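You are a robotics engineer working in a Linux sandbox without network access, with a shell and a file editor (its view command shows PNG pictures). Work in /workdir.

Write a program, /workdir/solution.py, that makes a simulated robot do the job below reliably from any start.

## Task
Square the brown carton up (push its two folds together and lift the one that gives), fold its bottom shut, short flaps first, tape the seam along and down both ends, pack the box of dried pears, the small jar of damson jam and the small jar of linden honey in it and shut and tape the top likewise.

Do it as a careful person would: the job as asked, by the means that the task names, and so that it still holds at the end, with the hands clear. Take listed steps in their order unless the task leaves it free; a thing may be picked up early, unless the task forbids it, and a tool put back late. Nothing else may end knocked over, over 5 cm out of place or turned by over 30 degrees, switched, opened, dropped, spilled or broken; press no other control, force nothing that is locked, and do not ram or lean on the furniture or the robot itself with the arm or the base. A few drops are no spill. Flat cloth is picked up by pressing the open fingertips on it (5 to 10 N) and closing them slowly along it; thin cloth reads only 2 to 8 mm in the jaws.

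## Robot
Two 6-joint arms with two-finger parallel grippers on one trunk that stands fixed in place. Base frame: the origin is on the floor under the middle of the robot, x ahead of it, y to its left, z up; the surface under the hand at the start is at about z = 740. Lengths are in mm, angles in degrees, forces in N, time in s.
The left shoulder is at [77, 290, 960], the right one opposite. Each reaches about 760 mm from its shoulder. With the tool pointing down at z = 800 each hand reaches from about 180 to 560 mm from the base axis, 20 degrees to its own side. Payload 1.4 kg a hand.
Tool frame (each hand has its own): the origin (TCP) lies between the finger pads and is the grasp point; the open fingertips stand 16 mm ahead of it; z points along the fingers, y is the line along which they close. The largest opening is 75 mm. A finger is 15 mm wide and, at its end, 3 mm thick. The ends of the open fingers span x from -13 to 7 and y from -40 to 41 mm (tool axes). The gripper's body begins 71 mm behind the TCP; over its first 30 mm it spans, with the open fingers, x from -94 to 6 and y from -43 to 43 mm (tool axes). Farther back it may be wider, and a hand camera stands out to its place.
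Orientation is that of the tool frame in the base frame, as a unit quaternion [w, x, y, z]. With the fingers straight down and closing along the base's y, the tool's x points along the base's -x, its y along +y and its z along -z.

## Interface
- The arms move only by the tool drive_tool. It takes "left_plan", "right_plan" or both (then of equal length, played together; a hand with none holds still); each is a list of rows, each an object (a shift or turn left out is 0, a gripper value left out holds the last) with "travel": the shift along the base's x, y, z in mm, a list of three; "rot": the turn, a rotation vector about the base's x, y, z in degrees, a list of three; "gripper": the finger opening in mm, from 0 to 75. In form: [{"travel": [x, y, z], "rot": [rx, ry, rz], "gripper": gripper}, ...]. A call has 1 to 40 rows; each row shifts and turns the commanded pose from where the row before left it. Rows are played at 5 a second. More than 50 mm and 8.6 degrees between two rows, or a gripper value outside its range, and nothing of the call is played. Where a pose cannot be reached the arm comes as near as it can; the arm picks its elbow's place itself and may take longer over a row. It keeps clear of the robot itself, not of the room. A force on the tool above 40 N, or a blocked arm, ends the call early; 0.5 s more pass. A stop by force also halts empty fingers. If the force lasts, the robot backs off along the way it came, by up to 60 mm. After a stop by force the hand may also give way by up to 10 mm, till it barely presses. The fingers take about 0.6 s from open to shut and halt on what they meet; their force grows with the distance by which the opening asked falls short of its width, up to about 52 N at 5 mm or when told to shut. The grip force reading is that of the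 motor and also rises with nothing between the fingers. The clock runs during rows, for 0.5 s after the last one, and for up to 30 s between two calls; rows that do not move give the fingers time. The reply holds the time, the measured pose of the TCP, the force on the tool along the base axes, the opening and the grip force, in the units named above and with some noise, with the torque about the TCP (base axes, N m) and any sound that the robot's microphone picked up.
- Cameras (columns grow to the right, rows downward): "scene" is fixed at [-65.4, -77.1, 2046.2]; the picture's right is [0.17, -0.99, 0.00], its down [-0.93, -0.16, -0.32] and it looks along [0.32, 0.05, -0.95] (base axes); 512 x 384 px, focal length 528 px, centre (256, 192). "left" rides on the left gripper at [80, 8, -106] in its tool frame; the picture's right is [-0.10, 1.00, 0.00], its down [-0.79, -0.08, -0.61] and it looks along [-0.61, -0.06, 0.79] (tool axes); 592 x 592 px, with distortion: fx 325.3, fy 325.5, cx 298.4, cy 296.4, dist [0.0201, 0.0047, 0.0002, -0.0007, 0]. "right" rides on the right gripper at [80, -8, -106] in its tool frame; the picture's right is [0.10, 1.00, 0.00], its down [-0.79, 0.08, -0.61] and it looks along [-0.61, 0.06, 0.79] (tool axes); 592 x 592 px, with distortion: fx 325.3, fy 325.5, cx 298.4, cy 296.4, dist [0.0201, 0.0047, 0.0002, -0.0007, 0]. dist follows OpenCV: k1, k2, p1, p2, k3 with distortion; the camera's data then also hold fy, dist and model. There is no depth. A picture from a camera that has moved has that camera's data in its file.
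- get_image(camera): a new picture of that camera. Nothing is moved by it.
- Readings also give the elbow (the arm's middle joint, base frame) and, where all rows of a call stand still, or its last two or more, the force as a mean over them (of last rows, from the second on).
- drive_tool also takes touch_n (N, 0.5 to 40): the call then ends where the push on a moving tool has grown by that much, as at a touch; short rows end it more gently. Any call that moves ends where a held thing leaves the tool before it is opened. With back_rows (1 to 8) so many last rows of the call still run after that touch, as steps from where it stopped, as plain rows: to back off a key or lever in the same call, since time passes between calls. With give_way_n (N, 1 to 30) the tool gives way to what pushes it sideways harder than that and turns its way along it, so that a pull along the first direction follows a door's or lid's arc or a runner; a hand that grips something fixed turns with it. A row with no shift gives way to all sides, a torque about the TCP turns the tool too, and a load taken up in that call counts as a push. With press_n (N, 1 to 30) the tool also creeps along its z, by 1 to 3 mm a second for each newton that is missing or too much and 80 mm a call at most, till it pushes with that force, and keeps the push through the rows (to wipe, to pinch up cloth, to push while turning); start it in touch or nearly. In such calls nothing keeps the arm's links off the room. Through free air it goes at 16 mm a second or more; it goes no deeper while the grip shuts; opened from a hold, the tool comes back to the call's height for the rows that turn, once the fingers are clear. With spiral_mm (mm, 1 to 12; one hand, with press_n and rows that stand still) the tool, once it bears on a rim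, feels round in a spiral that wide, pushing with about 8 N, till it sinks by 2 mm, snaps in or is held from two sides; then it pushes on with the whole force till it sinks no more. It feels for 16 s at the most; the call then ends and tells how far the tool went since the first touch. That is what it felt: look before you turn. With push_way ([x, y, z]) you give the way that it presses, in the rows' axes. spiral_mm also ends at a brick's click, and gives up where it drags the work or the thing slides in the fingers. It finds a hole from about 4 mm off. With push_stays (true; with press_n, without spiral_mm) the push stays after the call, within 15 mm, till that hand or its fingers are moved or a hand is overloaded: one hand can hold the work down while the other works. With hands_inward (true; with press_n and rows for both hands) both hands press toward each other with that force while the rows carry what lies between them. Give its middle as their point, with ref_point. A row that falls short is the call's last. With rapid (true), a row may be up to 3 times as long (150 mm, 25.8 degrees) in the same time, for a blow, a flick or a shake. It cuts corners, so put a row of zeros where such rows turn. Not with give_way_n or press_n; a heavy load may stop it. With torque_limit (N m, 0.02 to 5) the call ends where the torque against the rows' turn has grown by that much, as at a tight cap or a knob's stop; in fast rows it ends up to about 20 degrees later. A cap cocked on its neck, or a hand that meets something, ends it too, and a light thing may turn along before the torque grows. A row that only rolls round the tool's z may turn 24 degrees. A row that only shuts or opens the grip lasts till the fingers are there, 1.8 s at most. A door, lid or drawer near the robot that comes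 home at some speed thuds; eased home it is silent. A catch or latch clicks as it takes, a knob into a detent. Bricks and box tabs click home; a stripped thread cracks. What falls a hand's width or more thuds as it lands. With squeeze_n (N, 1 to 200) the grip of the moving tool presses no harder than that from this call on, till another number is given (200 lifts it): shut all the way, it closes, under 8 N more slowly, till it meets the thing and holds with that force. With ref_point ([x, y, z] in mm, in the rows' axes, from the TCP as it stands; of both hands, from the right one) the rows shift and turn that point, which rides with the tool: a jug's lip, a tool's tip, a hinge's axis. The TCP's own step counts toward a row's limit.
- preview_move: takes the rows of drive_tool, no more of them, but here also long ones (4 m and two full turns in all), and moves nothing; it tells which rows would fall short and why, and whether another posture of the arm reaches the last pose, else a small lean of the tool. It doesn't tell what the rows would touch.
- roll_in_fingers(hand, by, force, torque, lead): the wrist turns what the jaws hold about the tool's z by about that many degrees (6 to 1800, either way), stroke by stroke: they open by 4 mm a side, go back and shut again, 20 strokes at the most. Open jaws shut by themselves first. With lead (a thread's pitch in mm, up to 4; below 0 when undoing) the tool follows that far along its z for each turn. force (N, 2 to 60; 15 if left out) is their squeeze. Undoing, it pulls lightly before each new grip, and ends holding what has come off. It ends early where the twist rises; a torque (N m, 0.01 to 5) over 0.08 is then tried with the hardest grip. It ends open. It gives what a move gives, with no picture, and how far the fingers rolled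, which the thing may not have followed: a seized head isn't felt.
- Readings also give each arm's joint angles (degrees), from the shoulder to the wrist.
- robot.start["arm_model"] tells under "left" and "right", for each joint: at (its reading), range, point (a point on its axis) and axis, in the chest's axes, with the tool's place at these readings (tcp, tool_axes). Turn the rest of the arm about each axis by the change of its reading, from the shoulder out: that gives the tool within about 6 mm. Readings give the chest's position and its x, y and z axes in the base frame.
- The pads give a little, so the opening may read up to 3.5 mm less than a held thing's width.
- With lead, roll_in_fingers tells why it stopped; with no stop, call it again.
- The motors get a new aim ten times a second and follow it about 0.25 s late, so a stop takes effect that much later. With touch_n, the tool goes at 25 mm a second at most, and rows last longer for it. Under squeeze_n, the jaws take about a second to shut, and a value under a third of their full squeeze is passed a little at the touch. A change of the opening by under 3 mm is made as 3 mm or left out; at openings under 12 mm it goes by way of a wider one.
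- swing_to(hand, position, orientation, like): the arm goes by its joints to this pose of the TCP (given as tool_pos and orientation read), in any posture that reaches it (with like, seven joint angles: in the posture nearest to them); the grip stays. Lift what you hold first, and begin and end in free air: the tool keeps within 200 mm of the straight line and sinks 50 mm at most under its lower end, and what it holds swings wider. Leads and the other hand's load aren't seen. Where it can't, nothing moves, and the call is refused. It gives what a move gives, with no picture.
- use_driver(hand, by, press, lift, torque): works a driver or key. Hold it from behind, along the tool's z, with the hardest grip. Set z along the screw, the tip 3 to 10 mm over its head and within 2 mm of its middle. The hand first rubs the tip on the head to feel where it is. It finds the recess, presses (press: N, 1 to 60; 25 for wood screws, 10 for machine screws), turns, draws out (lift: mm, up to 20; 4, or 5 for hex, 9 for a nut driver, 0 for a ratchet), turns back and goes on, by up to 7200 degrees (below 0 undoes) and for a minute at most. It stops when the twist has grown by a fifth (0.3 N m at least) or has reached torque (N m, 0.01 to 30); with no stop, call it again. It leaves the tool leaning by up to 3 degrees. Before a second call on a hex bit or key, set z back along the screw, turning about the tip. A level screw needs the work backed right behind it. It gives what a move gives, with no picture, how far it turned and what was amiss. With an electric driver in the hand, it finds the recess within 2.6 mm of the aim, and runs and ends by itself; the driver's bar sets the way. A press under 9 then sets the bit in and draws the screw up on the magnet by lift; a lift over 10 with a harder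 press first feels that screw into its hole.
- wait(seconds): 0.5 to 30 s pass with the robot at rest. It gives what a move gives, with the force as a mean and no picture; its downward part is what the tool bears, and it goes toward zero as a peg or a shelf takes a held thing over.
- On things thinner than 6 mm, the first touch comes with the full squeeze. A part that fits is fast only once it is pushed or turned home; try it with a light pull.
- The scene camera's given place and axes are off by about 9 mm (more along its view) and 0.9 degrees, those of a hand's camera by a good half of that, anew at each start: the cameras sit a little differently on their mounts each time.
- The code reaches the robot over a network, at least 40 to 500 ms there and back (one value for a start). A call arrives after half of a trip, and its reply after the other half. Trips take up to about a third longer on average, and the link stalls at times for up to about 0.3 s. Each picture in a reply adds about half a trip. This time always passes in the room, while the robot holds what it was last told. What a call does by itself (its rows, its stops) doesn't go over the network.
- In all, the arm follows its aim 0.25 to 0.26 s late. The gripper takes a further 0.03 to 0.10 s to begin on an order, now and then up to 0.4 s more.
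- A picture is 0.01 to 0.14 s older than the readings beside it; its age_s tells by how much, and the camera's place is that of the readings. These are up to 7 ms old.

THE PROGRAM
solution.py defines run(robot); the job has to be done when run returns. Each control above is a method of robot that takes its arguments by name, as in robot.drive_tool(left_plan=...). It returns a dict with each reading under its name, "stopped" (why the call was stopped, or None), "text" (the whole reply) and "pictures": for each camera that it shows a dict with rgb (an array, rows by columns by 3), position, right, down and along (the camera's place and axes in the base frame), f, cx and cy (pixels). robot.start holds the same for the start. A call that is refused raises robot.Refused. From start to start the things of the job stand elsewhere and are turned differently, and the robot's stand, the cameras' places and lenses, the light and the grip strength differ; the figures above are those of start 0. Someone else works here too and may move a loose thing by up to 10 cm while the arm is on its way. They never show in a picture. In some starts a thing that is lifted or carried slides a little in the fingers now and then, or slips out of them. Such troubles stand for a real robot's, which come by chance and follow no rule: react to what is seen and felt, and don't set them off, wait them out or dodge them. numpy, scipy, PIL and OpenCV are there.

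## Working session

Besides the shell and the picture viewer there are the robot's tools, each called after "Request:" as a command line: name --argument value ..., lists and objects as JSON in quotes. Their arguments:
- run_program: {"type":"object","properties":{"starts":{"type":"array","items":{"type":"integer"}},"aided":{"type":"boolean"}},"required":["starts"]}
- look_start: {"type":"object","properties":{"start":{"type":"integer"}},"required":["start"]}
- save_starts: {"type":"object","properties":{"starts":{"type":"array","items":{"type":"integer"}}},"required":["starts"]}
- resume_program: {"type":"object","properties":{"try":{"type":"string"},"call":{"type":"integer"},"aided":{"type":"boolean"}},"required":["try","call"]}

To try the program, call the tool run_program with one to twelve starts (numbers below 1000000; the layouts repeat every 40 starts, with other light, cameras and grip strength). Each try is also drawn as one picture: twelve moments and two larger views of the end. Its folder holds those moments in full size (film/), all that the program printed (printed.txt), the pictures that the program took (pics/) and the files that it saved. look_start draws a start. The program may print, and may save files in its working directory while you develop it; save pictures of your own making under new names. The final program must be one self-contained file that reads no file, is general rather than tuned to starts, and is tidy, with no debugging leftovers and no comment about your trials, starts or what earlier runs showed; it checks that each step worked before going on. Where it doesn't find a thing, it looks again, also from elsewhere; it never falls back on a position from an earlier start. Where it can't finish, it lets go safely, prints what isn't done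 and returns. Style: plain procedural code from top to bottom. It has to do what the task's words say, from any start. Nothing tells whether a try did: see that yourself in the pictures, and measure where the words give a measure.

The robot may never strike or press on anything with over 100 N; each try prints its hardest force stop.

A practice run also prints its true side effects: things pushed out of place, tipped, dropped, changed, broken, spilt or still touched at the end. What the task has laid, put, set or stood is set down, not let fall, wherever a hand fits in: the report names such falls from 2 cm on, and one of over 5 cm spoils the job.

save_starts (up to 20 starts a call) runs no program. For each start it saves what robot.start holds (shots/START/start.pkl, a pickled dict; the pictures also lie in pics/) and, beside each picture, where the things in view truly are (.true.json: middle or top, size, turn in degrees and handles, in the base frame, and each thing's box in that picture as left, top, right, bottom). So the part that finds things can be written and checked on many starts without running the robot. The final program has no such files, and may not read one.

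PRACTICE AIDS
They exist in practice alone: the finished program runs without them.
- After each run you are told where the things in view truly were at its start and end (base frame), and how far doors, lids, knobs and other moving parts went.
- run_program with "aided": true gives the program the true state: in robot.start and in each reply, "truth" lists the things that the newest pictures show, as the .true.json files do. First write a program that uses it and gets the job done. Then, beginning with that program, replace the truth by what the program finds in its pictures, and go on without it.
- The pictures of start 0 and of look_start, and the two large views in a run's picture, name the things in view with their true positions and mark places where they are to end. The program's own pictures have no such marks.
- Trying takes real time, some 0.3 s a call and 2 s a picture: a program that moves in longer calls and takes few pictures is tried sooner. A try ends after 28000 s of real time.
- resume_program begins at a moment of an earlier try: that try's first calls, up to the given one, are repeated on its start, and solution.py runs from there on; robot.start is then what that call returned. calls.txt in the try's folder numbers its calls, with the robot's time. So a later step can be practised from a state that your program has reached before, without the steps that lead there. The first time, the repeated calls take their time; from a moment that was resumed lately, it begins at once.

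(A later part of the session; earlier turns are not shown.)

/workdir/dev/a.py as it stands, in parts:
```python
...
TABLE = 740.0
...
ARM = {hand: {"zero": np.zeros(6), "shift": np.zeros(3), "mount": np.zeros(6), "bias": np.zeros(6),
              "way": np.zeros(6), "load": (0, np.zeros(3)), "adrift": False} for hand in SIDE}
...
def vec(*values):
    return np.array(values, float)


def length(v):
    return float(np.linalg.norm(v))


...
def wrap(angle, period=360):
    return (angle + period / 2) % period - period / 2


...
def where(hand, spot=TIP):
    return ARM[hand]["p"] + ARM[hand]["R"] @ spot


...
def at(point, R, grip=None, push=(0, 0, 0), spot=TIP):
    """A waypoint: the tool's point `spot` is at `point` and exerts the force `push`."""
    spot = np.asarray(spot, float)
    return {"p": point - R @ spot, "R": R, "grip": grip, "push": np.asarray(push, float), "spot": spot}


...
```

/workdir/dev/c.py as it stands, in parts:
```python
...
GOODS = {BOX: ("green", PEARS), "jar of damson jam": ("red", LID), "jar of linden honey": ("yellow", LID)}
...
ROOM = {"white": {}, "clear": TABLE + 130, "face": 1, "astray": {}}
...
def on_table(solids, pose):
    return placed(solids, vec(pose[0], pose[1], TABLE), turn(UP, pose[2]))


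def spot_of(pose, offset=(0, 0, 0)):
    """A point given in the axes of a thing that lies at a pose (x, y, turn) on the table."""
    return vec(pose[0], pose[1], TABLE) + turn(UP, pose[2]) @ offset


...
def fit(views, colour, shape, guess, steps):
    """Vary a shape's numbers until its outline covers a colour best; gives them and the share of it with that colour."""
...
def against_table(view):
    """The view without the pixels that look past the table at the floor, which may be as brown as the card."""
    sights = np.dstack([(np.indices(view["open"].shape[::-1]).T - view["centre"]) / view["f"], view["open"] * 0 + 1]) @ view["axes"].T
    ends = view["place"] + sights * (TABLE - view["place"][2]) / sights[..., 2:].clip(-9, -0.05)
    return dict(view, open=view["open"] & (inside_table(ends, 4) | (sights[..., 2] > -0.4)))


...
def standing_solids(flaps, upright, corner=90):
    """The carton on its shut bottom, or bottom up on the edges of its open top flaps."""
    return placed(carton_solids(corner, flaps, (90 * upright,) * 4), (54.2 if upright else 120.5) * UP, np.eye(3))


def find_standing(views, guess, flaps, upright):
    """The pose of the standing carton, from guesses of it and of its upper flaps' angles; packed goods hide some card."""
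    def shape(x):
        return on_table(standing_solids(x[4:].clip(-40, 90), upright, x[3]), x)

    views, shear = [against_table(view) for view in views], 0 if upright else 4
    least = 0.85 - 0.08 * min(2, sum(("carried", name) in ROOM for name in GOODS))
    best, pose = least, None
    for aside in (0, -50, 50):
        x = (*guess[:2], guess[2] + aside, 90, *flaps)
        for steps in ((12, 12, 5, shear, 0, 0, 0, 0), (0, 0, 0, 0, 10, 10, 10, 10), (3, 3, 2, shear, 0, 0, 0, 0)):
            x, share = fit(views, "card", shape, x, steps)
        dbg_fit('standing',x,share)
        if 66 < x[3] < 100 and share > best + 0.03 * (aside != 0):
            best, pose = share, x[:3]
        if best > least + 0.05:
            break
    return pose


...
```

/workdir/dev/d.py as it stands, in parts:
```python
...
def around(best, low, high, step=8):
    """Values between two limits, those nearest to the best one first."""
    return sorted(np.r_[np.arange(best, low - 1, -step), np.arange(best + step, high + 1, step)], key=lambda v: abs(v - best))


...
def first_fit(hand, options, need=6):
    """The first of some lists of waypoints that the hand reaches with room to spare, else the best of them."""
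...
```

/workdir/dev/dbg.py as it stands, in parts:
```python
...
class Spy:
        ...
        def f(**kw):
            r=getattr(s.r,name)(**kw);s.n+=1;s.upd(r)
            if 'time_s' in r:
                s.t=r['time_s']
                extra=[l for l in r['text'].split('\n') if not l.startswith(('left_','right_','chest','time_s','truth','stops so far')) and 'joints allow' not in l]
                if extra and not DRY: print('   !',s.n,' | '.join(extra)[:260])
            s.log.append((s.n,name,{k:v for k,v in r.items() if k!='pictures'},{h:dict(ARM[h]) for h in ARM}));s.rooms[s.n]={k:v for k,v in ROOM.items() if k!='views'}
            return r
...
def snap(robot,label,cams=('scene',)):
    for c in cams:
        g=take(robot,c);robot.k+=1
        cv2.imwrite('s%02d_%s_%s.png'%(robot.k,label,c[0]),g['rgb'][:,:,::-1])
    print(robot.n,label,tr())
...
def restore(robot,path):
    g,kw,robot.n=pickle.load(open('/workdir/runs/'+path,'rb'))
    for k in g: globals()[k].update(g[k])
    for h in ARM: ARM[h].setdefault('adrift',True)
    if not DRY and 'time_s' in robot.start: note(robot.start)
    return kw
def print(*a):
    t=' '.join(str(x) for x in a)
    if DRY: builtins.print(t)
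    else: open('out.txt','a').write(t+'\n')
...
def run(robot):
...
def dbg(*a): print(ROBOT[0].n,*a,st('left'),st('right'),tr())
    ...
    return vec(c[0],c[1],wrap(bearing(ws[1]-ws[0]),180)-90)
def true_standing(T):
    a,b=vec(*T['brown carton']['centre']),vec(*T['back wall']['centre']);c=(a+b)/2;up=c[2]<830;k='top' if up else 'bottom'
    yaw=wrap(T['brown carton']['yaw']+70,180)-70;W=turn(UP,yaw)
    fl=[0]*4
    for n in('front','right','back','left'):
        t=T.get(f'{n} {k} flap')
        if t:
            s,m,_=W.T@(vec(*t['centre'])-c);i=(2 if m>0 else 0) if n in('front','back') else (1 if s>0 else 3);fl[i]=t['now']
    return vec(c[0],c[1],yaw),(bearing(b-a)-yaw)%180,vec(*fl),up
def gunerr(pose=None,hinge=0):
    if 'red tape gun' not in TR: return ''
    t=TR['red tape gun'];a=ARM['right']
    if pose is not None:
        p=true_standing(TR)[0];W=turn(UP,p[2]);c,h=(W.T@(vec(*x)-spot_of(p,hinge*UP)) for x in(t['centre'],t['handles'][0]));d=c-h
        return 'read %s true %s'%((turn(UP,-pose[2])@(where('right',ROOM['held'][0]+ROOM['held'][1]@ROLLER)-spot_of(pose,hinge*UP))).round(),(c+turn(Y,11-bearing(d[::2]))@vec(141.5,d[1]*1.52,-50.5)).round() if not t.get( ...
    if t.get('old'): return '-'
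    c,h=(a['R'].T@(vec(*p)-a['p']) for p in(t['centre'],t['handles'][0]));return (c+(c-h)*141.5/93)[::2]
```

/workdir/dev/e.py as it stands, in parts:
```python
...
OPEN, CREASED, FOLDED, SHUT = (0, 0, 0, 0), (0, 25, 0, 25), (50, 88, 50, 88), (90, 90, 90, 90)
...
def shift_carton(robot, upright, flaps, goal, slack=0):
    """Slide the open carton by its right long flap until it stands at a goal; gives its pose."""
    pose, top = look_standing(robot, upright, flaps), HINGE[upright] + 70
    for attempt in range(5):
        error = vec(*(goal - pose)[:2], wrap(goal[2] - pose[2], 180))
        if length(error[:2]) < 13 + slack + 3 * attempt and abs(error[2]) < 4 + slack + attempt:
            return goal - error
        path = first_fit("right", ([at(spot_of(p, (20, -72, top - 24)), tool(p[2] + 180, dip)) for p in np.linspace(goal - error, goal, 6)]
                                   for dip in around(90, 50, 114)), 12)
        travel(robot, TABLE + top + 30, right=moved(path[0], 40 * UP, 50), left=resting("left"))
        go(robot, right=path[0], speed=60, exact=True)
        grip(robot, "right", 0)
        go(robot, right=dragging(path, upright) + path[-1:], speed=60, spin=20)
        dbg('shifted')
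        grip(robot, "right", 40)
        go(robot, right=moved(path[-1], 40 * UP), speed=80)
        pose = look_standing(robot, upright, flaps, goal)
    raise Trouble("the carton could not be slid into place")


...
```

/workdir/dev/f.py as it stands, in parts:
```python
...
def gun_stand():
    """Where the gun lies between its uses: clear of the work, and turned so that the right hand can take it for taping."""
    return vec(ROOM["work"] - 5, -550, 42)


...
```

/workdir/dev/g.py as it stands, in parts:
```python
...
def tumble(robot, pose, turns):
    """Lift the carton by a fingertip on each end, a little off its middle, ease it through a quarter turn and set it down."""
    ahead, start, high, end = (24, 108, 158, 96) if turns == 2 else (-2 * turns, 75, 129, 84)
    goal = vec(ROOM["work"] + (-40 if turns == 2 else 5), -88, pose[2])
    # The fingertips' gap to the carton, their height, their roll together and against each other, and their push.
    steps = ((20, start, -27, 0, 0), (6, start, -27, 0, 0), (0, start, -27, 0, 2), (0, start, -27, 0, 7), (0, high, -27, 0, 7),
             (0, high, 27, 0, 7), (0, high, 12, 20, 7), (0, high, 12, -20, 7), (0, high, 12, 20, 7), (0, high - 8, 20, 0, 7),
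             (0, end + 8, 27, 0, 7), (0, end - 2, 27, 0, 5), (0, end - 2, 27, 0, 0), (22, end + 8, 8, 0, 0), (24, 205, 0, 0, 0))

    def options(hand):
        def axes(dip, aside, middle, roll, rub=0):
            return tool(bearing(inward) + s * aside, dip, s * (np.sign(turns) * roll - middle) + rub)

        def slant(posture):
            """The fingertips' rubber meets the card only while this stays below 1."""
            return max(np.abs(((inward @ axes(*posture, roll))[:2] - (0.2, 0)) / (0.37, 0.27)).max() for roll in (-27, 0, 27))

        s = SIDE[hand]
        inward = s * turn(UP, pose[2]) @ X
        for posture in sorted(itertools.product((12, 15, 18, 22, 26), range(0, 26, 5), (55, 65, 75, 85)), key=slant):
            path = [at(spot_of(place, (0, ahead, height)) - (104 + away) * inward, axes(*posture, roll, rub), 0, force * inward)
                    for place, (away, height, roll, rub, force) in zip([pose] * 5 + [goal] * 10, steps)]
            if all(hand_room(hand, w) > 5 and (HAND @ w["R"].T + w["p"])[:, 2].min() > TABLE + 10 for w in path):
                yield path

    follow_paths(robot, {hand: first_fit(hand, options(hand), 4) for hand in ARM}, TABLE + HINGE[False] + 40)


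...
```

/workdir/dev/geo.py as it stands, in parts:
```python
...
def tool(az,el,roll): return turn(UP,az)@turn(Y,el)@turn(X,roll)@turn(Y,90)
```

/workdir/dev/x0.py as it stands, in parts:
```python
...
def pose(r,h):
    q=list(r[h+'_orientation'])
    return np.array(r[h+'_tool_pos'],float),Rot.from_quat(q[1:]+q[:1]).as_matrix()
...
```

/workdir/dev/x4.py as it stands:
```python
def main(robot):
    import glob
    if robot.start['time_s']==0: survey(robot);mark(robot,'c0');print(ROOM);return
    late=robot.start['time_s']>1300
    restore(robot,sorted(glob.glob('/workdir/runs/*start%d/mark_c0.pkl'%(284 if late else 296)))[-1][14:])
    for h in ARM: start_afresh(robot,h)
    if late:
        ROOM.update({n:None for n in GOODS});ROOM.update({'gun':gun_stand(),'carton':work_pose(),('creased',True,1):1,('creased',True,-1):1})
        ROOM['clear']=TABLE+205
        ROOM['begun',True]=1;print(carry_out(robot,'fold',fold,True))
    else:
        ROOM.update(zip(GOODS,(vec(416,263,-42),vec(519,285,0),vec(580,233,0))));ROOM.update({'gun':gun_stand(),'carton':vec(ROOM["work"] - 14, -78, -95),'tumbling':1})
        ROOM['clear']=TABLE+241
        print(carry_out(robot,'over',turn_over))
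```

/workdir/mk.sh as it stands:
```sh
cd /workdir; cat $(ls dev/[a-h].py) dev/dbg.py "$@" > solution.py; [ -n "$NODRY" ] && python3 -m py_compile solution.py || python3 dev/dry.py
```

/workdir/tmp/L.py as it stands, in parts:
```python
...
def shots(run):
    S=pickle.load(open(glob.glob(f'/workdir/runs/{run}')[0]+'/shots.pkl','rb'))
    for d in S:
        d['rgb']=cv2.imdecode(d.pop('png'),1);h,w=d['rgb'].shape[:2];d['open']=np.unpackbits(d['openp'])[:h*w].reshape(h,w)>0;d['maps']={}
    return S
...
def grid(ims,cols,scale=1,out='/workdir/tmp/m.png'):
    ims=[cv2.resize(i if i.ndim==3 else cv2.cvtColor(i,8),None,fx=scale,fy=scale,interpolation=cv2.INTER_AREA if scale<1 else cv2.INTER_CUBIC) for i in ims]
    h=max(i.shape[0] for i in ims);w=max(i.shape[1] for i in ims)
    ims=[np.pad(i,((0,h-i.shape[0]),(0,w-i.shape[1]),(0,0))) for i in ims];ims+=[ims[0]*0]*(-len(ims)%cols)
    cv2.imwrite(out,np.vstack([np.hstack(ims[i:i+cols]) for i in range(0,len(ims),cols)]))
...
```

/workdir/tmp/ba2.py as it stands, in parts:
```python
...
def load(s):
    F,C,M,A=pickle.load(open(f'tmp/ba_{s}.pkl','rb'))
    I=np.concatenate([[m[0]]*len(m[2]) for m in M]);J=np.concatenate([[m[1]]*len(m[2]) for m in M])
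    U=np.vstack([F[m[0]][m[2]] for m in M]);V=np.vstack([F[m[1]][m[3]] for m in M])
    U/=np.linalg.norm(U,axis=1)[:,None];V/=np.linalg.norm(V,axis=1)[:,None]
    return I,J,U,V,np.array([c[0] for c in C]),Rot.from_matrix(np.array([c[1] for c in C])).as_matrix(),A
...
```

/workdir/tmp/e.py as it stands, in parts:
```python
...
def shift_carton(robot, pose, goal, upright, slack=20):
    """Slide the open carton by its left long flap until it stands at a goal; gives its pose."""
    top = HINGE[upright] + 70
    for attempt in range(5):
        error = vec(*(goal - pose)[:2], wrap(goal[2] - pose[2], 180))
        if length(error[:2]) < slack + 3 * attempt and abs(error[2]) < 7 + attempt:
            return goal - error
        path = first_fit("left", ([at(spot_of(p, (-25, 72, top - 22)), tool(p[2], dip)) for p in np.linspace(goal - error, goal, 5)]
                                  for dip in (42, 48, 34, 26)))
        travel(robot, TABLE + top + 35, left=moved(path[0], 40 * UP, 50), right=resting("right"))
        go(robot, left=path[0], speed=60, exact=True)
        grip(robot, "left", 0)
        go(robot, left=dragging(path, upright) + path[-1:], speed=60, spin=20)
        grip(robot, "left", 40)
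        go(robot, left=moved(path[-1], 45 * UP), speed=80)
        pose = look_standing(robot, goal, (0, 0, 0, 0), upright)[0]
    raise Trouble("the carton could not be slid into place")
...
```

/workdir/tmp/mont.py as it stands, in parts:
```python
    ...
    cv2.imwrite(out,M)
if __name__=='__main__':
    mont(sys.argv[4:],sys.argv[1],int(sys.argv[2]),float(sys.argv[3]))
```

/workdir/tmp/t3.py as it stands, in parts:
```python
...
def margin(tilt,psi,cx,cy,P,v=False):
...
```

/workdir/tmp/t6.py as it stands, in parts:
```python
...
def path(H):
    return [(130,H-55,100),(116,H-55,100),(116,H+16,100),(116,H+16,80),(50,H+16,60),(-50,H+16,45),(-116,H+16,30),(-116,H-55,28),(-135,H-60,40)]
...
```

View /workdir/tmp/m.png

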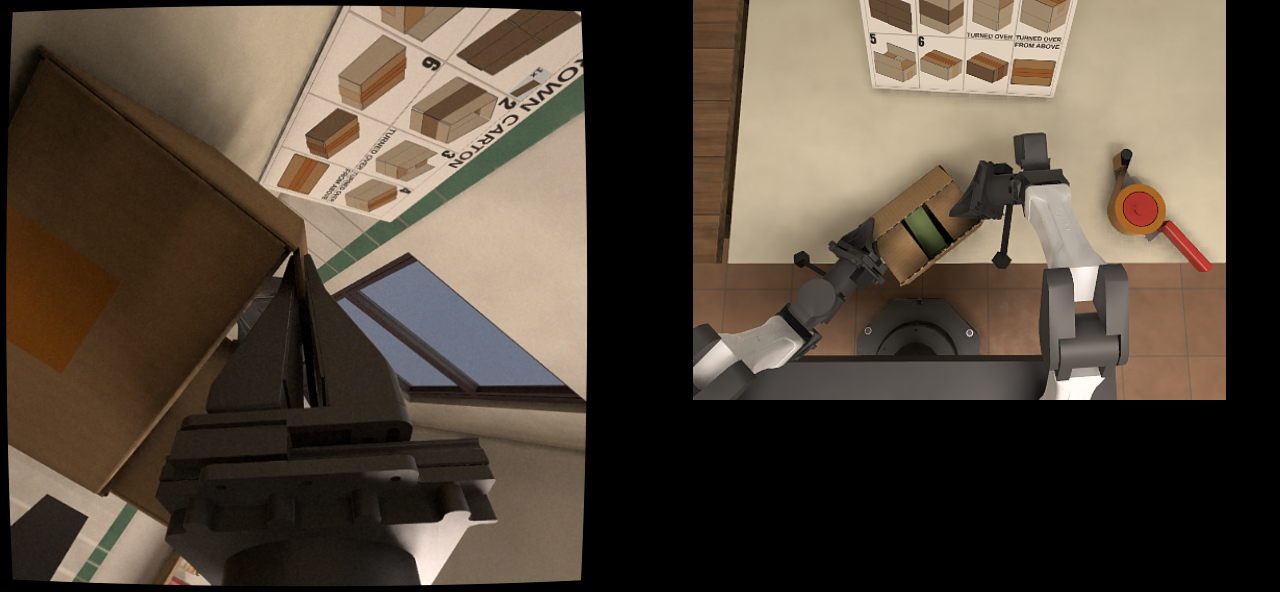

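```bash
cd /workdir; ls -la runs/*/shots.pkl | awk '$5>25e6{print $9}' | cut -d/ -f2 | tr '\n' ' '; cat > tmp/t97.py <<'E'
from L import *
from multiprocessing import Pool
src=open('/workdir/dev/dbg.py').read();exec(src[src.index('def true_standing'):src.index('def gunerr')])
def one(run):
    S=shots(run);out=[]
    R=pickle.load(open(f'/workdir/runs/{run}/rooms.pkl','rb'))
    for a,b in zip(S,S[1:]):
        if 'look_standing' in a['by'] and 'look_standing' in b['by'] and b['n']==a['n']+1:
            room=R.get(b['n'],{})
            if sum(('carried',n) in room for n in GOODS)<1: continue
            try: p,c,f,up=true_standing(b['truth'])
            except Exception: continue
            ROOM.update(room);ARM.update(b['arm'])
            flaps=OPEN if f.max()<12 else CREASED if f[0]<40 else FOLDED if f[0]<80 else SHUT
            views=[against_table(v) for v in(a,b)];res=[]
            def shape(x): return on_table(standing_solids(x[4:].clip(-40,90),True,x[3]),x)
            for aside in(0,-50,50):
                x=(p[0]+5,p[1]-5,p[2]+3+aside,90,*flaps)
                for steps in((12,12,5,0,0,0,0,0),(0,0,0,0,10,10,10,10),(3,3,2,0,0,0,0,0)): x,share=fit(views,'card',shape,x,steps)
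                res.append((share,wrap(x[2]-p[2],180)))
            out.append((run,flaps[0]+flaps[1],res))
    return out
if __name__=='__main__':
    runs=[f.split('/')[3] for f in glob.glob('/workdir/runs/*/shots.pkl') if os.path.getsize(f)>20e6 and int(f.split('/')[3].split('_')[0])>=85]
    print(len(runs));A=sum(Pool(2).map(one,sorted(runs)[-24:]),[]);pickle.dump(A,open('t97.pkl','wb'))
    for k in(0,25,138,180):
        B=[r for _,f,r in A if f==k]
        if B: print(k,len(B),'right',np.percentile([r[0][0] for r in B],(0,5,50))*100,'wrong max',max([s for r in B for s,e in r if abs(e)>12]+[0]),'lead',max([s-r[0][0] for r in B for s,e in r if abs(e)>6]+[-1]))
E
cd tmp; time OMP_NUM_THREADS=1 timeout 550 python3 t97.py
```

```text
076_start11 076_start25 077_start36 079_start16 080_start2 080_start3 080_start44 080_start6 080_start81 089_start16 089_start2 098_start15 102_start211 103_start236 7multiprocessing.pool.RemoteTraceback: 
"""
Traceback (most recent call last):
  File "/workdir/tmp/t97.py", line 6, in one
    R=pickle.load(open(f'/workdir/runs/{run}/rooms.pkl','rb'))
                  ~~~~^^^^^^^^^^^^^^^^^^^^^^^^^^^^^^^^^^^^^^^
FileNotFoundError: [Errno 2] No such file or directory: '/workdir/runs/089_start16/rooms.pkl'
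"""

The above exception was the direct cause of the following exception:

Traceback (most recent call last):
  File "/workdir/tmp/t97.py", line 25, in <module>
    print(len(runs));A=sum(Pool(2).map(one,sorted(runs)[-24:]),[]);pickle.dump(A,open('t97.pkl','wb'))
                           ~~~~~~~~~~~^^^^^^^^^^^^^^^^^^^^^^^^
FileNotFoundError: [Errno 2] No such file or directory: '/workdir/runs/089_start16/rooms.pkl'

real	0m2.237s
user	0m3.105s
sys	0m0.581s
```

```bash
cd /workdir/tmp; python3 - <<'E'
s=open('t97.py').read()
s=s.replace("    R=pickle.load(open(f'/workdir/runs/{run}/rooms.pkl','rb'))\n","    if not S or 'by' not in S[0]: return []\n")
s=s.replace("            room=R.get(b['n'],{})\n            if sum(('carried',n) in room for n in GOODS)<1: continue\n","")
s=s.replace("            ROOM.update(room);ARM.update(b['arm'])\n","            if not up or sum(length(vec(*t['centre'][:2])-p[:2])<90 for n,t in b['truth'].items() if any(n.endswith(g) for g in GOODS))<1: continue\n            ARM.update(b['arm'])\n")
s=s.replace("os.path.getsize(f)>20e6 and int(f.split('/')[3].split('_')[0])>=85","os.path.getsize(f)>1e6 and int(f.split('/')[3].split('_')[0])>=70").replace("sorted(runs)[-24:]","sorted(runs)")
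open('t97.py','w').write(s)
E
time OMP_NUM_THREADS=1 timeout 550 python3 t97.py 2>&1 | tail
```

```text
Traceback (most recent call last):
  File "/workdir/tmp/t97.py", line 24, in <module>
    print(len(runs));A=sum(Pool(2).map(one,sorted(runs)),[]);pickle.dump(A,open('t97.pkl','wb'))
                           ~~~~~~~~~~~^^^^^^^^^^^^^^^^^^
KeyError: 'near'
real	0m6.045s
user	0m9.271s
sys	0m0.870s
```

```bash
cd /workdir/tmp; grep -n -A9 "^def room" L.py; grep -n -A14 "^def against_table" ../dev/c.py; python3 - <<'E'
s=open('t97.py').read()
s=s.replace("    for a,b in zip(S,S[1:]):","    ms=glob.glob(f'/workdir/runs/*_{run.split(\"_\")[1]}/mark_[mc]*.pkl')\n    if not ms: return []\n    ROOM.update(pickle.load(open(sorted(ms)[-1],'rb'))[0]['ROOM'])\n    for a,b in zip(S,S[1:]):")
open('t97.py','w').write(s)
E
time OMP_NUM_THREADS=1 timeout 550 python3 t97.py 2>&1 | tail
```

```text
37:def room(run):
38-    f=sorted(glob.glob(f'/workdir/runs/{run}/mark_*'),key=os.path.getmtime)[-1];g,kw,n=pickle.load(open(f,'rb'));ROOM.update(g['ROOM']);ARM.update(g['ARM']);return kw
39-def true_standing(T):
40-    a,b=vec(*T['brown carton']['centre']),vec(*T['back wall']['centre']);c=(a+b)/2;up=c[2]<830;k='top' if up else 'bottom'
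41-    yaw=wrap(T['brown carton']['yaw']+70,180)-70;W=turn(UP,yaw)
42-    fl=[0]*4
43-    for n in('front','right','back','left'):
44-        t=T.get(f'{n} {k} flap')
45-        if t:
46-            s,m,_=W.T@(vec(*t['centre'])-c);i=(2 if m>0 else 0) if n in('front','back') else (1 if s>0 else 3);fl[i]=t['now']
182:def against_table(view):
183-    """The view without the pixels that look past the table at the floor, which may be as brown as the card."""
184-    sights = np.dstack([(np.indices(view["open"].shape[::-1]).T - view["centre"]) / view["f"], view["open"] * 0 + 1]) @ view["axes"].T
185-    ends = view["place"] + sights * (TABLE - view["place"][2]) / sights[..., 2:].clip(-9, -0.05)
186-    return dict(view, open=view["open"] & (inside_table(ends, 4) | (sights[..., 2] > -0.4)))
187-
188-
189-def find_flat(views):
190-    """The pose of the flat carton; its x leads from the end with the short wall on top to that with the long one."""
191-    views = [against_table(view) for view in views]
192-    guess = search(views, "card", FLAT, range(0, 180, 5), lambda grid: inside_table(grid, 30))
193-    pose, share = fit(views, "card", lambda x: on_table(FLAT, x), guess, (6, 6, 2))
194-    if share < 0.8:
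195-        return None
196-    slits = []
54
25 11 right [91.9 92.  93.6] wrong max 0.8485804006961543 lead -0.07589714105355416
138 3 right [93.8 93.8 93.9] wrong max 0.7808185680118596 lead -0.1582556129151661
180 4 right [97.  97.1 97.5] wrong max 0.8297183610135608 lead -0.14286476768280743
real	0m25.734s
user	0m35.992s
sys	0m0.471s
```

```bash
cd /workdir; python3 - <<'E'
s=open('dev/c.py').read()
s=s.replace("        if best > least + 0.05:\n            break\n","        if best > 0.9:\n            break\n")
open('dev/c.py','w').write(s)
s=open('dev/e.py').read()
old='''        path = first_fit("right", ([at(spot_of(p, (20, -72, top - 24)), tool(p[2] + 180, dip)) for p in np.linspace(goal - error, goal, 6)]
                                   for dip in around(90, 50, 114)), 12)
'''
new='''        path = first_fit("right", ([at(spot_of(p, (20, -72, top - 24)), tool(p[2] + swing, dip)) for p in np.linspace(goal - error, goal, 6)]
                                   for swing in (180, 0) for dip in around(90, 50, 114)), 12)
'''
assert old in s
open('dev/e.py','w').write(s.replace(old,new))
E
cat > dev/x6.py <<'E'
def main(robot):
    import glob
    restore(robot,sorted(glob.glob('/workdir/runs/*start296/mark_c0.pkl'))[-1][14:])
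    snap(robot,'a',('left','right'))
    for h in ARM: print(h,where(h),ARM[h]['force'],ARM[h]['gap'])
E
NODRY=1 ./mk.sh dev/x.py dev/x6.py
```

```text
(no output)
```

Request:
resume_program --try "117_start296" --call 461 --aided true

```text
start 296: the program ran to its end; ended at 948 s after 2 calls; force stops 0; side effects: parcel right is still touched; parcel left is still touched; picture: runs/124_start296/film.png
truly, at the start (base frame, mm): box of dried pears middle [673.0, 39.0, 770.0], turned -23.0 degrees; brown carton inside top [541.0, -253.0, 813.0], turned -128.0 degrees; small jar of damson jam middle [499.0, -45.0, 776.0], turned 69.0 degrees; small jar of linden honey middle [589.0, -78.0, 776.0], turned -34.0 degrees; brown carton back bottom flap middle [422.0, -338.0, 751.0], turned to 0.0 degrees (shut 90.0, open 0.0); brown carton back wall middle [490.0, -391.0, 751.0], turned to 178.0 degrees (shut 90.0, open 0.0); brown carton front bottom flap middle [508.0, -228.0, 742.0], turned to 0.0 degrees (shut 90.0, open 0.0); folded green t-shirt middle [527.0, 590.0, 771.0], turned -89.0 degrees; brown carton left bottom flap middle [529.0, -206.0, 748.0], turned to 0.0 degrees (shut 90.0, open 0.0); folded blue t-shirt middle [530.0, 594.0, 750.0], turned -91.0 degrees; brown carton left wall middle [594.0, -257.0, 748.0], turned to 2.0 degrees (shut 90.0, open 0.0); brown carton back top flap middle [558.0, -444.0, 751.0], turned to 0.0 degrees (shut 90.0, open 0.0)
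truly, at the end (base frame, mm): brown carton middle [425.0, -98.0, 954.0], turned 82.0 degrees; brown carton inside top [346.0, -87.0, 925.0], turned 82.0 degrees; small jar of damson jam middle [519.0, 285.0, 776.0], turned 105.0 degrees; brown carton left wall middle [367.0, -190.0, 900.0], turned to 87.2 degrees (shut 90.0, open 0.0); brown carton right wall middle [396.0, 11.0, 895.0], turned to 87.2 degrees (shut 90.0, open 0.0); brown carton right top flap middle [460.0, 1.0, 845.0], turned to -0.0 degrees (shut 90.0, open 0.0); brown carton left top flap middle [431.0, -200.0, 849.0], turned to 1.2 degrees (shut 90.0, open 0.0); brown carton left bottom flap middle [337.0, -149.0, 929.0], turned to 90.0 degrees (shut 90.0, open 0.0); brown carton right bottom flap middle [354.0, -18.0, 924.0], turned to 90.0 degrees (shut 90.0, open 0.0); brown carton front bottom flap middle [364.0, -89.0, 957.0], turned to 90.3 degrees (shut 90.0, open 0.0); brown carton back bottom flap middle [321.0, -77.0, 900.0], turned to 90.3 degrees (shut 90.0, open 0.0); brown carton back wall middle [338.0, -81.0, 841.0], turned to 92.8 degrees (shut 90.0, open 0.0); brown carton front top flap middle [492.0, -109.0, 901.0], turned to -0.2 degrees (shut 90.0, open 0.0); brown carton back top flap middle [405.0, -92.0, 788.0], turned to 1.0 degrees (shut 90.0, open 0.0); red tape gun middle [421.0, -555.0, 769.0], turned 41.0 degrees
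truly, parts that move: brown carton back bottom flap turns from 90 (shut) to 0 (open) degrees: 0 at the start, -6.9 to 90.3 on the way, 90.3 at the end; brown carton back wall turns from 90 (shut) to 0 (open) degrees: 178 at the start, 45 to 178 on the way, 92.8 at the end; brown carton front bottom flap turns from 90 (shut) to 0 (open) degrees: 0 at the start, -2.3 to 90.3 on the way, 90.3 at the end; brown carton left bottom flap turns from 90 (shut) to 0 (open) degrees: 0 at the start, -1.3 to 117.1 on the way, 90 at the end; brown carton left wall turns from 90 (shut) to 0 (open) degrees: 2 at the start, 2 to 135 on the way, 87.2 at the end; brown carton back top flap turns from 90 (shut) to 0 (open) degrees: 0 at the start, -0.6 to 3.2 on the way, 1 at the end; brown carton front top flap turns from 90 (shut) to 0 (open) degrees: 0 at the start, -1 to 5.2 on the way, -0.2 at the end; brown carton left top flap turns from 90 (shut) to 0 (open) degrees: 0 at the start, 0 to 2.1 on the way, 1.2 at the end
```

```bash
cd /workdir; cat runs/124_start296/out.txt | cut -c1-220; cd tmp; python3 - <<'E'
from L import *
fs=sorted(glob.glob('/workdir/runs/124_start296/s0*.png'))+sorted(glob.glob('/workdir/runs/124_start296/film/*.png'))[-1:]
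grid([cv2.imread(f) for f in fs],3,0.8)
E
```

```text
45 a C[425, -98, 954] y82 t142 Kb90 fb90 lb90 rb90 lw87
left [419.5   5.7 897.1] [ 4.1  5.6 -2.5] 0.0
right [ 384.8 -190.8  897.9] [-3.5 -5.   0.7] 0.0
END call 45 t=0 cpu=1
```

View /workdir/tmp/m.png

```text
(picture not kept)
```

Request:
resume_program --try "117_start296" --call 462 --aided true

```text
start 296: the program ran to its end; ended at 957 s after 2 calls; force stops 0; side effects: parcel right is still touched; parcel left is still touched; picture: runs/125_start296/film.png
truly, at the start (base frame, mm): box of dried pears middle [673.0, 39.0, 770.0], turned -23.0 degrees; brown carton inside top [541.0, -253.0, 813.0], turned -128.0 degrees; small jar of damson jam middle [499.0, -45.0, 776.0], turned 69.0 degrees; small jar of linden honey middle [589.0, -78.0, 776.0], turned -34.0 degrees; brown carton back bottom flap middle [422.0, -338.0, 751.0], turned to 0.0 degrees (shut 90.0, open 0.0); brown carton back wall middle [490.0, -391.0, 751.0], turned to 178.0 degrees (shut 90.0, open 0.0); brown carton front bottom flap middle [508.0, -228.0, 742.0], turned to 0.0 degrees (shut 90.0, open 0.0); folded green t-shirt middle [527.0, 590.0, 771.0], turned -89.0 degrees; brown carton left bottom flap middle [529.0, -206.0, 748.0], turned to 0.0 degrees (shut 90.0, open 0.0); folded blue t-shirt middle [530.0, 594.0, 750.0], turned -91.0 degrees; brown carton left wall middle [594.0, -257.0, 748.0], turned to 2.0 degrees (shut 90.0, open 0.0); brown carton back top flap middle [558.0, -444.0, 751.0], turned to 0.0 degrees (shut 90.0, open 0.0)
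truly, at the end (base frame, mm): brown carton middle [350.0, -84.0, 918.0], turned 79.0 degrees; box of dried pears middle [416.0, 263.0, 770.0], turned -42.0 degrees; small jar of damson jam middle [519.0, 285.0, 776.0], turned 105.0 degrees; small jar of linden honey middle [580.0, 233.0, 776.0], turned -6.0 degrees; brown carton left wall middle [378.0, -191.0, 866.0], turned to 87.2 degrees (shut 90.0, open 0.0); brown carton right wall middle [417.0, 9.0, 862.0], turned to 87.2 degrees (shut 90.0, open 0.0); brown carton right top flap middle [477.0, -2.0, 917.0], turned to -0.0 degrees (shut 90.0, open 0.0); brown carton left top flap middle [438.0, -201.0, 920.0], turned to 1.2 degrees (shut 90.0, open 0.0); brown carton left bottom flap middle [349.0, -150.0, 835.0], turned to 89.9 degrees (shut 90.0, open 0.0); brown carton right bottom flap middle [376.0, -20.0, 830.0], turned to 89.9 degrees (shut 90.0, open 0.0); brown carton front bottom flap middle [336.0, -83.0, 857.0], turned to 90.3 degrees (shut 90.0, open 0.0); brown carton back bottom flap middle [384.0, -86.0, 803.0], turned to 90.3 degrees (shut 90.0, open 0.0); brown carton back wall middle [444.0, -98.0, 810.0], turned to 92.8 degrees (shut 90.0, open 0.0); brown carton front top flap middle [413.0, -95.0, 975.0], turned to -0.2 degrees (shut 90.0, open 0.0); brown carton back top flap middle [507.0, -109.0, 868.0], turned to 1.0 degrees (shut 90.0, open 0.0); red tape gun middle [421.0, -555.0, 769.0], turned 41.0 degrees
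truly, parts that move: brown carton back bottom flap turns from 90 (shut) to 0 (open) degrees: 0 at the start, 0 to 90.3 on the way, 90.3 at the end; brown carton back wall turns from 90 (shut) to 0 (open) degrees: 178 at the start, 92.8 to 178 on the way, 92.8 at the end; brown carton front bottom flap turns from 90 (shut) to 0 (open) degrees: 0 at the start, 0 to 90.3 on the way, 90.3 at the end; brown carton left bottom flap turns from 90 (shut) to 0 (open) degrees: 0 at the start, 0 to 90 on the way, 89.9 at the end; brown carton left wall turns from 90 (shut) to 0 (open) degrees: 2 at the start, 2 to 87.2 on the way, 87.2 at the end; brown carton back top flap turns from 90 (shut) to 0 (open) degrees: 0 at the start, 0 to 1 on the way, 1 at the end; brown carton right wall turns from 90 (shut) to 0 (open) degrees: 87.2 at the start, 87.2 to 87.2 on the way, 87.2 at the end; brown carton right top flap turns from 90 (shut) to 0 (open) degrees: -0 at the start, -0 to -0 on the way, -0 at the end
```

```bash
cd /workdir; cat runs/125_start296/out.txt | cut -c1-220; cd tmp; python3 - <<'E'
from L import *
fs=sorted(glob.glob('/workdir/runs/125_start296/s0*.png'))+sorted(glob.glob('/workdir/runs/125_start296/film/*.png'))[-1:]
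grid([cv2.imread(f) for f in fs],3,0.8)
E
```

```text
45 a C[350, -84, 918] y79 t138 Kb90 fb90 lb89 rb89 lw87
left [421.3   6.5 884.2] [0.2 4.7 0.8] 0.0
right [ 382.4 -188.8  880.1] [-1.9 -5.4  0.7] 0.0
END call 45 t=0 cpu=0
```

View /workdir/tmp/m.png

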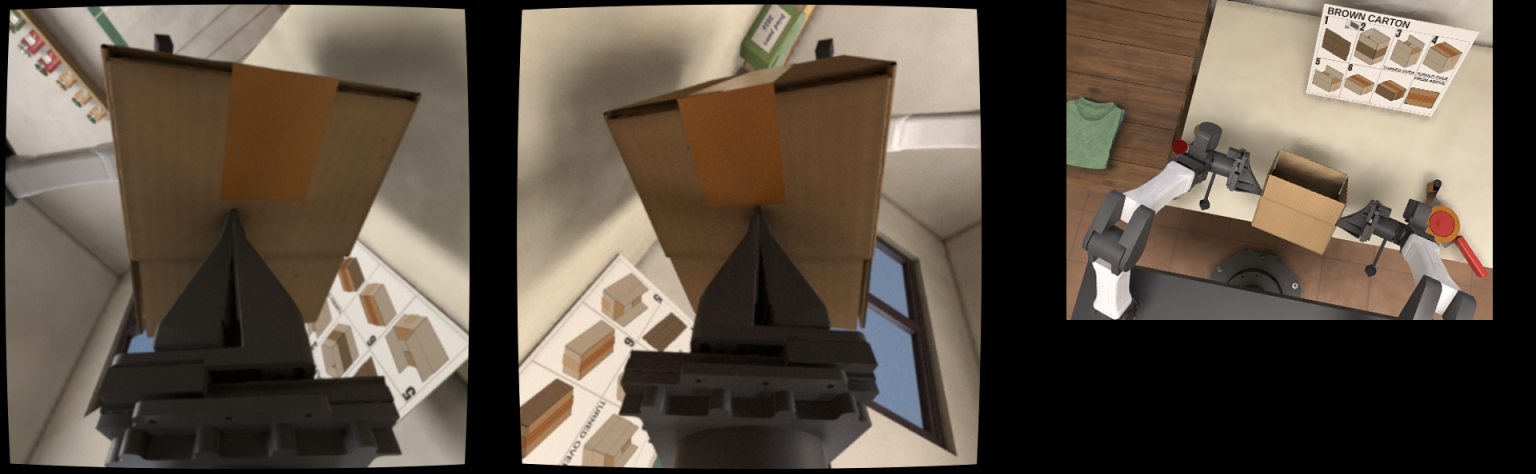

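```bash
cd /workdir; python3 - <<'E'
s=open('dev/g.py').read()
s=s.replace("(24, 108, 158, 96) if turns == 2","(28, 112, 163, 100) if turns == 2")
s=s.replace('''    goal = vec(ROOM["work"] + (-40 if turns == 2 else 5), -88, pose[2])
''','''    # The carton has to stay on the table even if it swings through a half turn at once.
    goal = vec(max(ROOM["work"] - 44, ROOM["near"] + 66) if turns == 2 else ROOM["work"] + 5, -88, pose[2])
''')
open('dev/g.py','w').write(s)
E
cat > tmp/t98.py <<'E'
from L import *
import L
room('118_start296')
ROOM.update(zip(GOODS,(vec(416,263,-42),vec(519,285,0),vec(580,233,0))));ROOM.update(clear=TABLE+241,gun=gun_stand())
def show(r,p,h): print({k:round(margin(k,*v),1) for k,v in p.items()},end='')
L.follow_paths=show
for near,work in((340,425),(140,415),(350,435)):
  ROOM.update(near=near,work=work)
  for turns,x in((2,work-14),(1,max(work-44,near+66)+52),(1,max(work-44,near+66)+75)):
    for yaw in(-90,-97,-104):
        try: tumble(None,vec(x,-85,yaw),turns)
        except Trouble as t: print(t,end='')
    print(near,turns,x)
E
cd tmp; python3 t98.py 2>&1 | sed 's/np.float64//g'; cd ..; NODRY=1 ./mk.sh dev/x.py dev/x4.py
```

```text
{'left': (16.1), 'right': (9.3)}{'left': (11.3), 'right': (9.3)}{'left': (8.6), 'right': (9.4)}340 2 411
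{'left': (16.0), 'right': (9.3)}{'left': (11.0), 'right': (9.3)}{'left': (8.4), 'right': (9.6)}340 1 458
{'left': (15.6), 'right': (9.3)}{'left': (10.7), 'right': (9.3)}{'left': (8.4), 'right': (9.6)}340 1 481
{'left': (16.4), 'right': (9.3)}{'left': (11.5), 'right': (9.3)}{'left': (8.7), 'right': (9.3)}140 2 401
{'left': (16.8), 'right': (9.3)}{'left': (11.4), 'right': (9.3)}{'left': (8.5), 'right': (9.5)}140 1 423
{'left': (16.3), 'right': (9.3)}{'left': (11.2), 'right': (9.3)}{'left': (8.5), 'right': (9.5)}140 1 446
{'left': (15.9), 'right': (9.3)}{'left': (11.2), 'right': (9.3)}{'left': (8.5), 'right': (9.4)}350 2 421
{'left': (15.8), 'right': (9.3)}{'left': (10.9), 'right': (9.3)}{'left': (8.4), 'right': (9.7)}350 1 468
{'left': (15.4), 'right': (9.3)}{'left': (10.6), 'right': (9.3)}{'left': (8.3), 'right': (9.7)}350 1 491
```

Request:
resume_program --try "117_start296" --call 455 --aided true

```text
start 296: the program ran to its end; ended at 1010 s after 27 calls; force stops 0; side effects: none; picture: runs/126_start296/film.png
truly, at the start (base frame, mm): box of dried pears middle [673.0, 39.0, 770.0], turned -23.0 degrees; brown carton inside top [541.0, -253.0, 813.0], turned -128.0 degrees; small jar of damson jam middle [499.0, -45.0, 776.0], turned 69.0 degrees; small jar of linden honey middle [589.0, -78.0, 776.0], turned -34.0 degrees; brown carton back bottom flap middle [422.0, -338.0, 751.0], turned to 0.0 degrees (shut 90.0, open 0.0); brown carton back wall middle [490.0, -391.0, 751.0], turned to 178.0 degrees (shut 90.0, open 0.0); brown carton front bottom flap middle [508.0, -228.0, 742.0], turned to 0.0 degrees (shut 90.0, open 0.0); folded green t-shirt middle [527.0, 590.0, 771.0], turned -89.0 degrees; brown carton left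 bottom flap middle [529.0, -206.0, 748.0], turned to 0.0 degrees (shut 90.0, open 0.0); folded blue t-shirt middle [530.0, 594.0, 750.0], turned -91.0 degrees; brown carton left wall middle [594.0, -257.0, 748.0], turned to 2.0 degrees (shut 90.0, open 0.0); brown carton back top flap middle [558.0, -444.0, 751.0], turned to 0.0 degrees (shut 90.0, open 0.0)
truly, at the end (base frame, mm): brown carton middle [362.0, -76.0, 792.0], turned 77.0 degrees; box of dried pears middle [416.0, 263.0, 770.0], turned -42.0 degrees; brown carton inside top [432.0, -92.0, 748.0], turned 77.0 degrees; small jar of damson jam middle [519.0, 285.0, 776.0], turned 105.0 degrees; small jar of linden honey middle [580.0, 233.0, 776.0], turned -6.0 degrees; brown carton front top flap middle [362.0, -76.0, 879.0], turned to -0.6 degrees (shut 90.0, open 0.0); brown carton right top flap middle [455.0, 10.0, 875.0], turned to -0.0 degrees (shut 90.0, open 0.0); brown carton left top flap middle [410.0, -188.0, 875.0], turned to 1.2 degrees (shut 90.0, open 0.0); brown carton back top flap middle [503.0, -102.0, 879.0], turned to 1.3 degrees (shut 90.0, open 0.0); brown carton right wall middle [456.0, 10.0, 792.0], turned to 87.2 degrees (shut 90.0, open 0.0); brown carton left wall middle [410.0, -188.0, 792.0], turned to 87.2 degrees (shut 90.0, open 0.0); brown carton left bottom flap middle [416.0, -153.0, 746.0], turned to 89.9 degrees (shut 90.0, open 0.0); brown carton back wall middle [503.0, -102.0, 792.0], turned to 92.8 degrees (shut 90.0, open 0.0); brown carton front bottom flap middle [397.0, -84.0, 742.0], turned to 90.2 degrees (shut 90.0, open 0.0); brown carton right bottom flap middle [449.0, -25.0, 746.0], turned to 89.9 degrees (shut 90.0, open 0.0); brown carton back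 bottom flap middle [469.0, -94.0, 742.0], turned to 90.2 degrees (shut 90.0, open 0.0)
truly, parts that move: brown carton back bottom flap turns from 90 (shut) to 0 (open) degrees: 0 at the start, -6.9 to 90.3 on the way, 90.2 at the end; brown carton back wall turns from 90 (shut) to 0 (open) degrees: 178 at the start, 45 to 178 on the way, 92.8 at the end; brown carton front bottom flap turns from 90 (shut) to 0 (open) degrees: 0 at the start, -2.3 to 90.3 on the way, 90.2 at the end; brown carton left bottom flap turns from 90 (shut) to 0 (open) degrees: 0 at the start, -1.3 to 117.1 on the way, 89.9 at the end; brown carton left wall turns from 90 (shut) to 0 (open) degrees: 2 at the start, 2 to 135 on the way, 87.2 at the end; brown carton back top flap turns from 90 (shut) to 0 (open) degrees: 0 at the start, -0.6 to 3.2 on the way, 1.3 at the end; brown carton front top flap turns from 90 (shut) to 0 (open) degrees: 0 at the start, -1 to 5.2 on the way, -0.6 at the end; brown carton left top flap turns from 90 (shut) to 0 (open) degrees: 0 at the start, 0 to 2.1 on the way, 1.2 at the end
```

Request:
resume_program --try "117_start284" --call 765 --aided true

```text
start 284: the program ran to its end; ended at 1960 s after 118 calls; force stops 0; side effects: none; picture: runs/127_start284/film.png
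truly, at the start (base frame, mm): box of dried pears middle [673.0, 12.0, 770.0], turned -91.0 degrees; brown carton inside top [480.0, -132.0, 813.0], turned -105.0 degrees; small jar of damson jam middle [579.0, 44.0, 776.0], turned 55.0 degrees; small jar of linden honey middle [430.0, 24.0, 776.0], turned -134.0 degrees; brown carton back bottom flap middle [404.0, -256.0, 751.0], turned to 0.0 degrees (shut 90.0, open 0.0); brown carton front bottom flap middle [440.0, -121.0, 742.0], turned to 0.0 degrees (shut 90.0, open 0.0); brown carton left bottom flap middle [451.0, -93.0, 748.0], turned to 0.0 degrees (shut 90.0, open 0.0); brown carton back wall middle [487.0, -278.0, 751.0], turned to 178.0 degrees (shut 90.0, open 0.0); brown carton left wall middle [531.0, -114.0, 748.0], turned to 2.0 degrees (shut 90.0, open 0.0); brown carton left top flap middle [611.0, -135.0, 748.0], turned to 0.0 degrees (shut 90.0, open 0.0); brown carton back top flap middle [571.0, -300.0, 751.0], turned to 0.0 degrees (shut 90.0, open 0.0); brown carton front top flap middle [607.0, -165.0, 742.0], turned to 0.0 degrees (shut 90.0, open 0.0)
truly, at the end (base frame, mm): brown carton middle [450.0, -109.0, 792.0], turned -146.0 degrees; box of dried pears middle [413.0, -61.0, 773.0], turned -61.0 degrees; small jar of linden honey middle [460.0, -14.0, 783.0], turned 113.0 degrees; brown carton right top flap middle [355.0, -86.0, 841.0], turned to 86.6 degrees (shut 90.0, open 0.0); brown carton front top flap middle [446.0, -102.0, 878.0], turned to 12.3 degrees (shut 90.0, open 0.0); brown carton right wall middle [325.0, -105.0, 792.0], turned to 90.0 degrees (shut 90.0, open 0.0); red tape gun middle [436.0, -559.0, 769.0], turned 40.0 degrees; brown carton back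 top flap middle [385.0, -12.0, 866.0], turned to 49.6 degrees (shut 90.0, open 0.0); brown carton front bottom flap middle [430.0, -79.0, 742.0], turned to 90.0 degrees (shut 90.0, open 0.0); brown carton back wall middle [370.0, 11.0, 792.0], turned to 90.0 degrees (shut 90.0, open 0.0); brown carton left top flap middle [465.0, -12.0, 841.0], turned to 86.7 degrees (shut 90.0, open 0.0); brown carton left wall middle [495.0, 8.0, 792.0], turned to 90.0 degrees (shut 90.0, open 0.0)
truly, parts that move: brown carton back bottom flap turns from 90 (shut) to 0 (open) degrees: 0 at the start, 0 to 90 on the way, 90 at the end; brown carton front bottom flap turns from 90 (shut) to 0 (open) degrees: 0 at the start, 0 to 90 on the way, 90 at the end; brown carton left bottom flap turns from 90 (shut) to 0 (open) degrees: 0 at the start, 0 to 89.7 on the way, 89.7 at the end; brown carton back wall turns from 90 (shut) to 0 (open) degrees: 178 at the start, 89.7 to 178 on the way, 90 at the end; brown carton left wall turns from 90 (shut) to 0 (open) degrees: 2 at the start, 2 to 90.3 on the way, 90 at the end; brown carton left top flap turns from 90 (shut) to 0 (open) degrees: 0 at the start, 0 to 93.3 on the way, 86.7 at the end; brown carton back top flap turns from 90 (shut) to 0 (open) degrees: 0 at the start, 0 to 90.2 on the way, 49.6 at the end; brown carton front top flap turns from 90 (shut) to 0 (open) degrees: 0 at the start, 0 to 29.1 on the way, 12.3 at the end
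```

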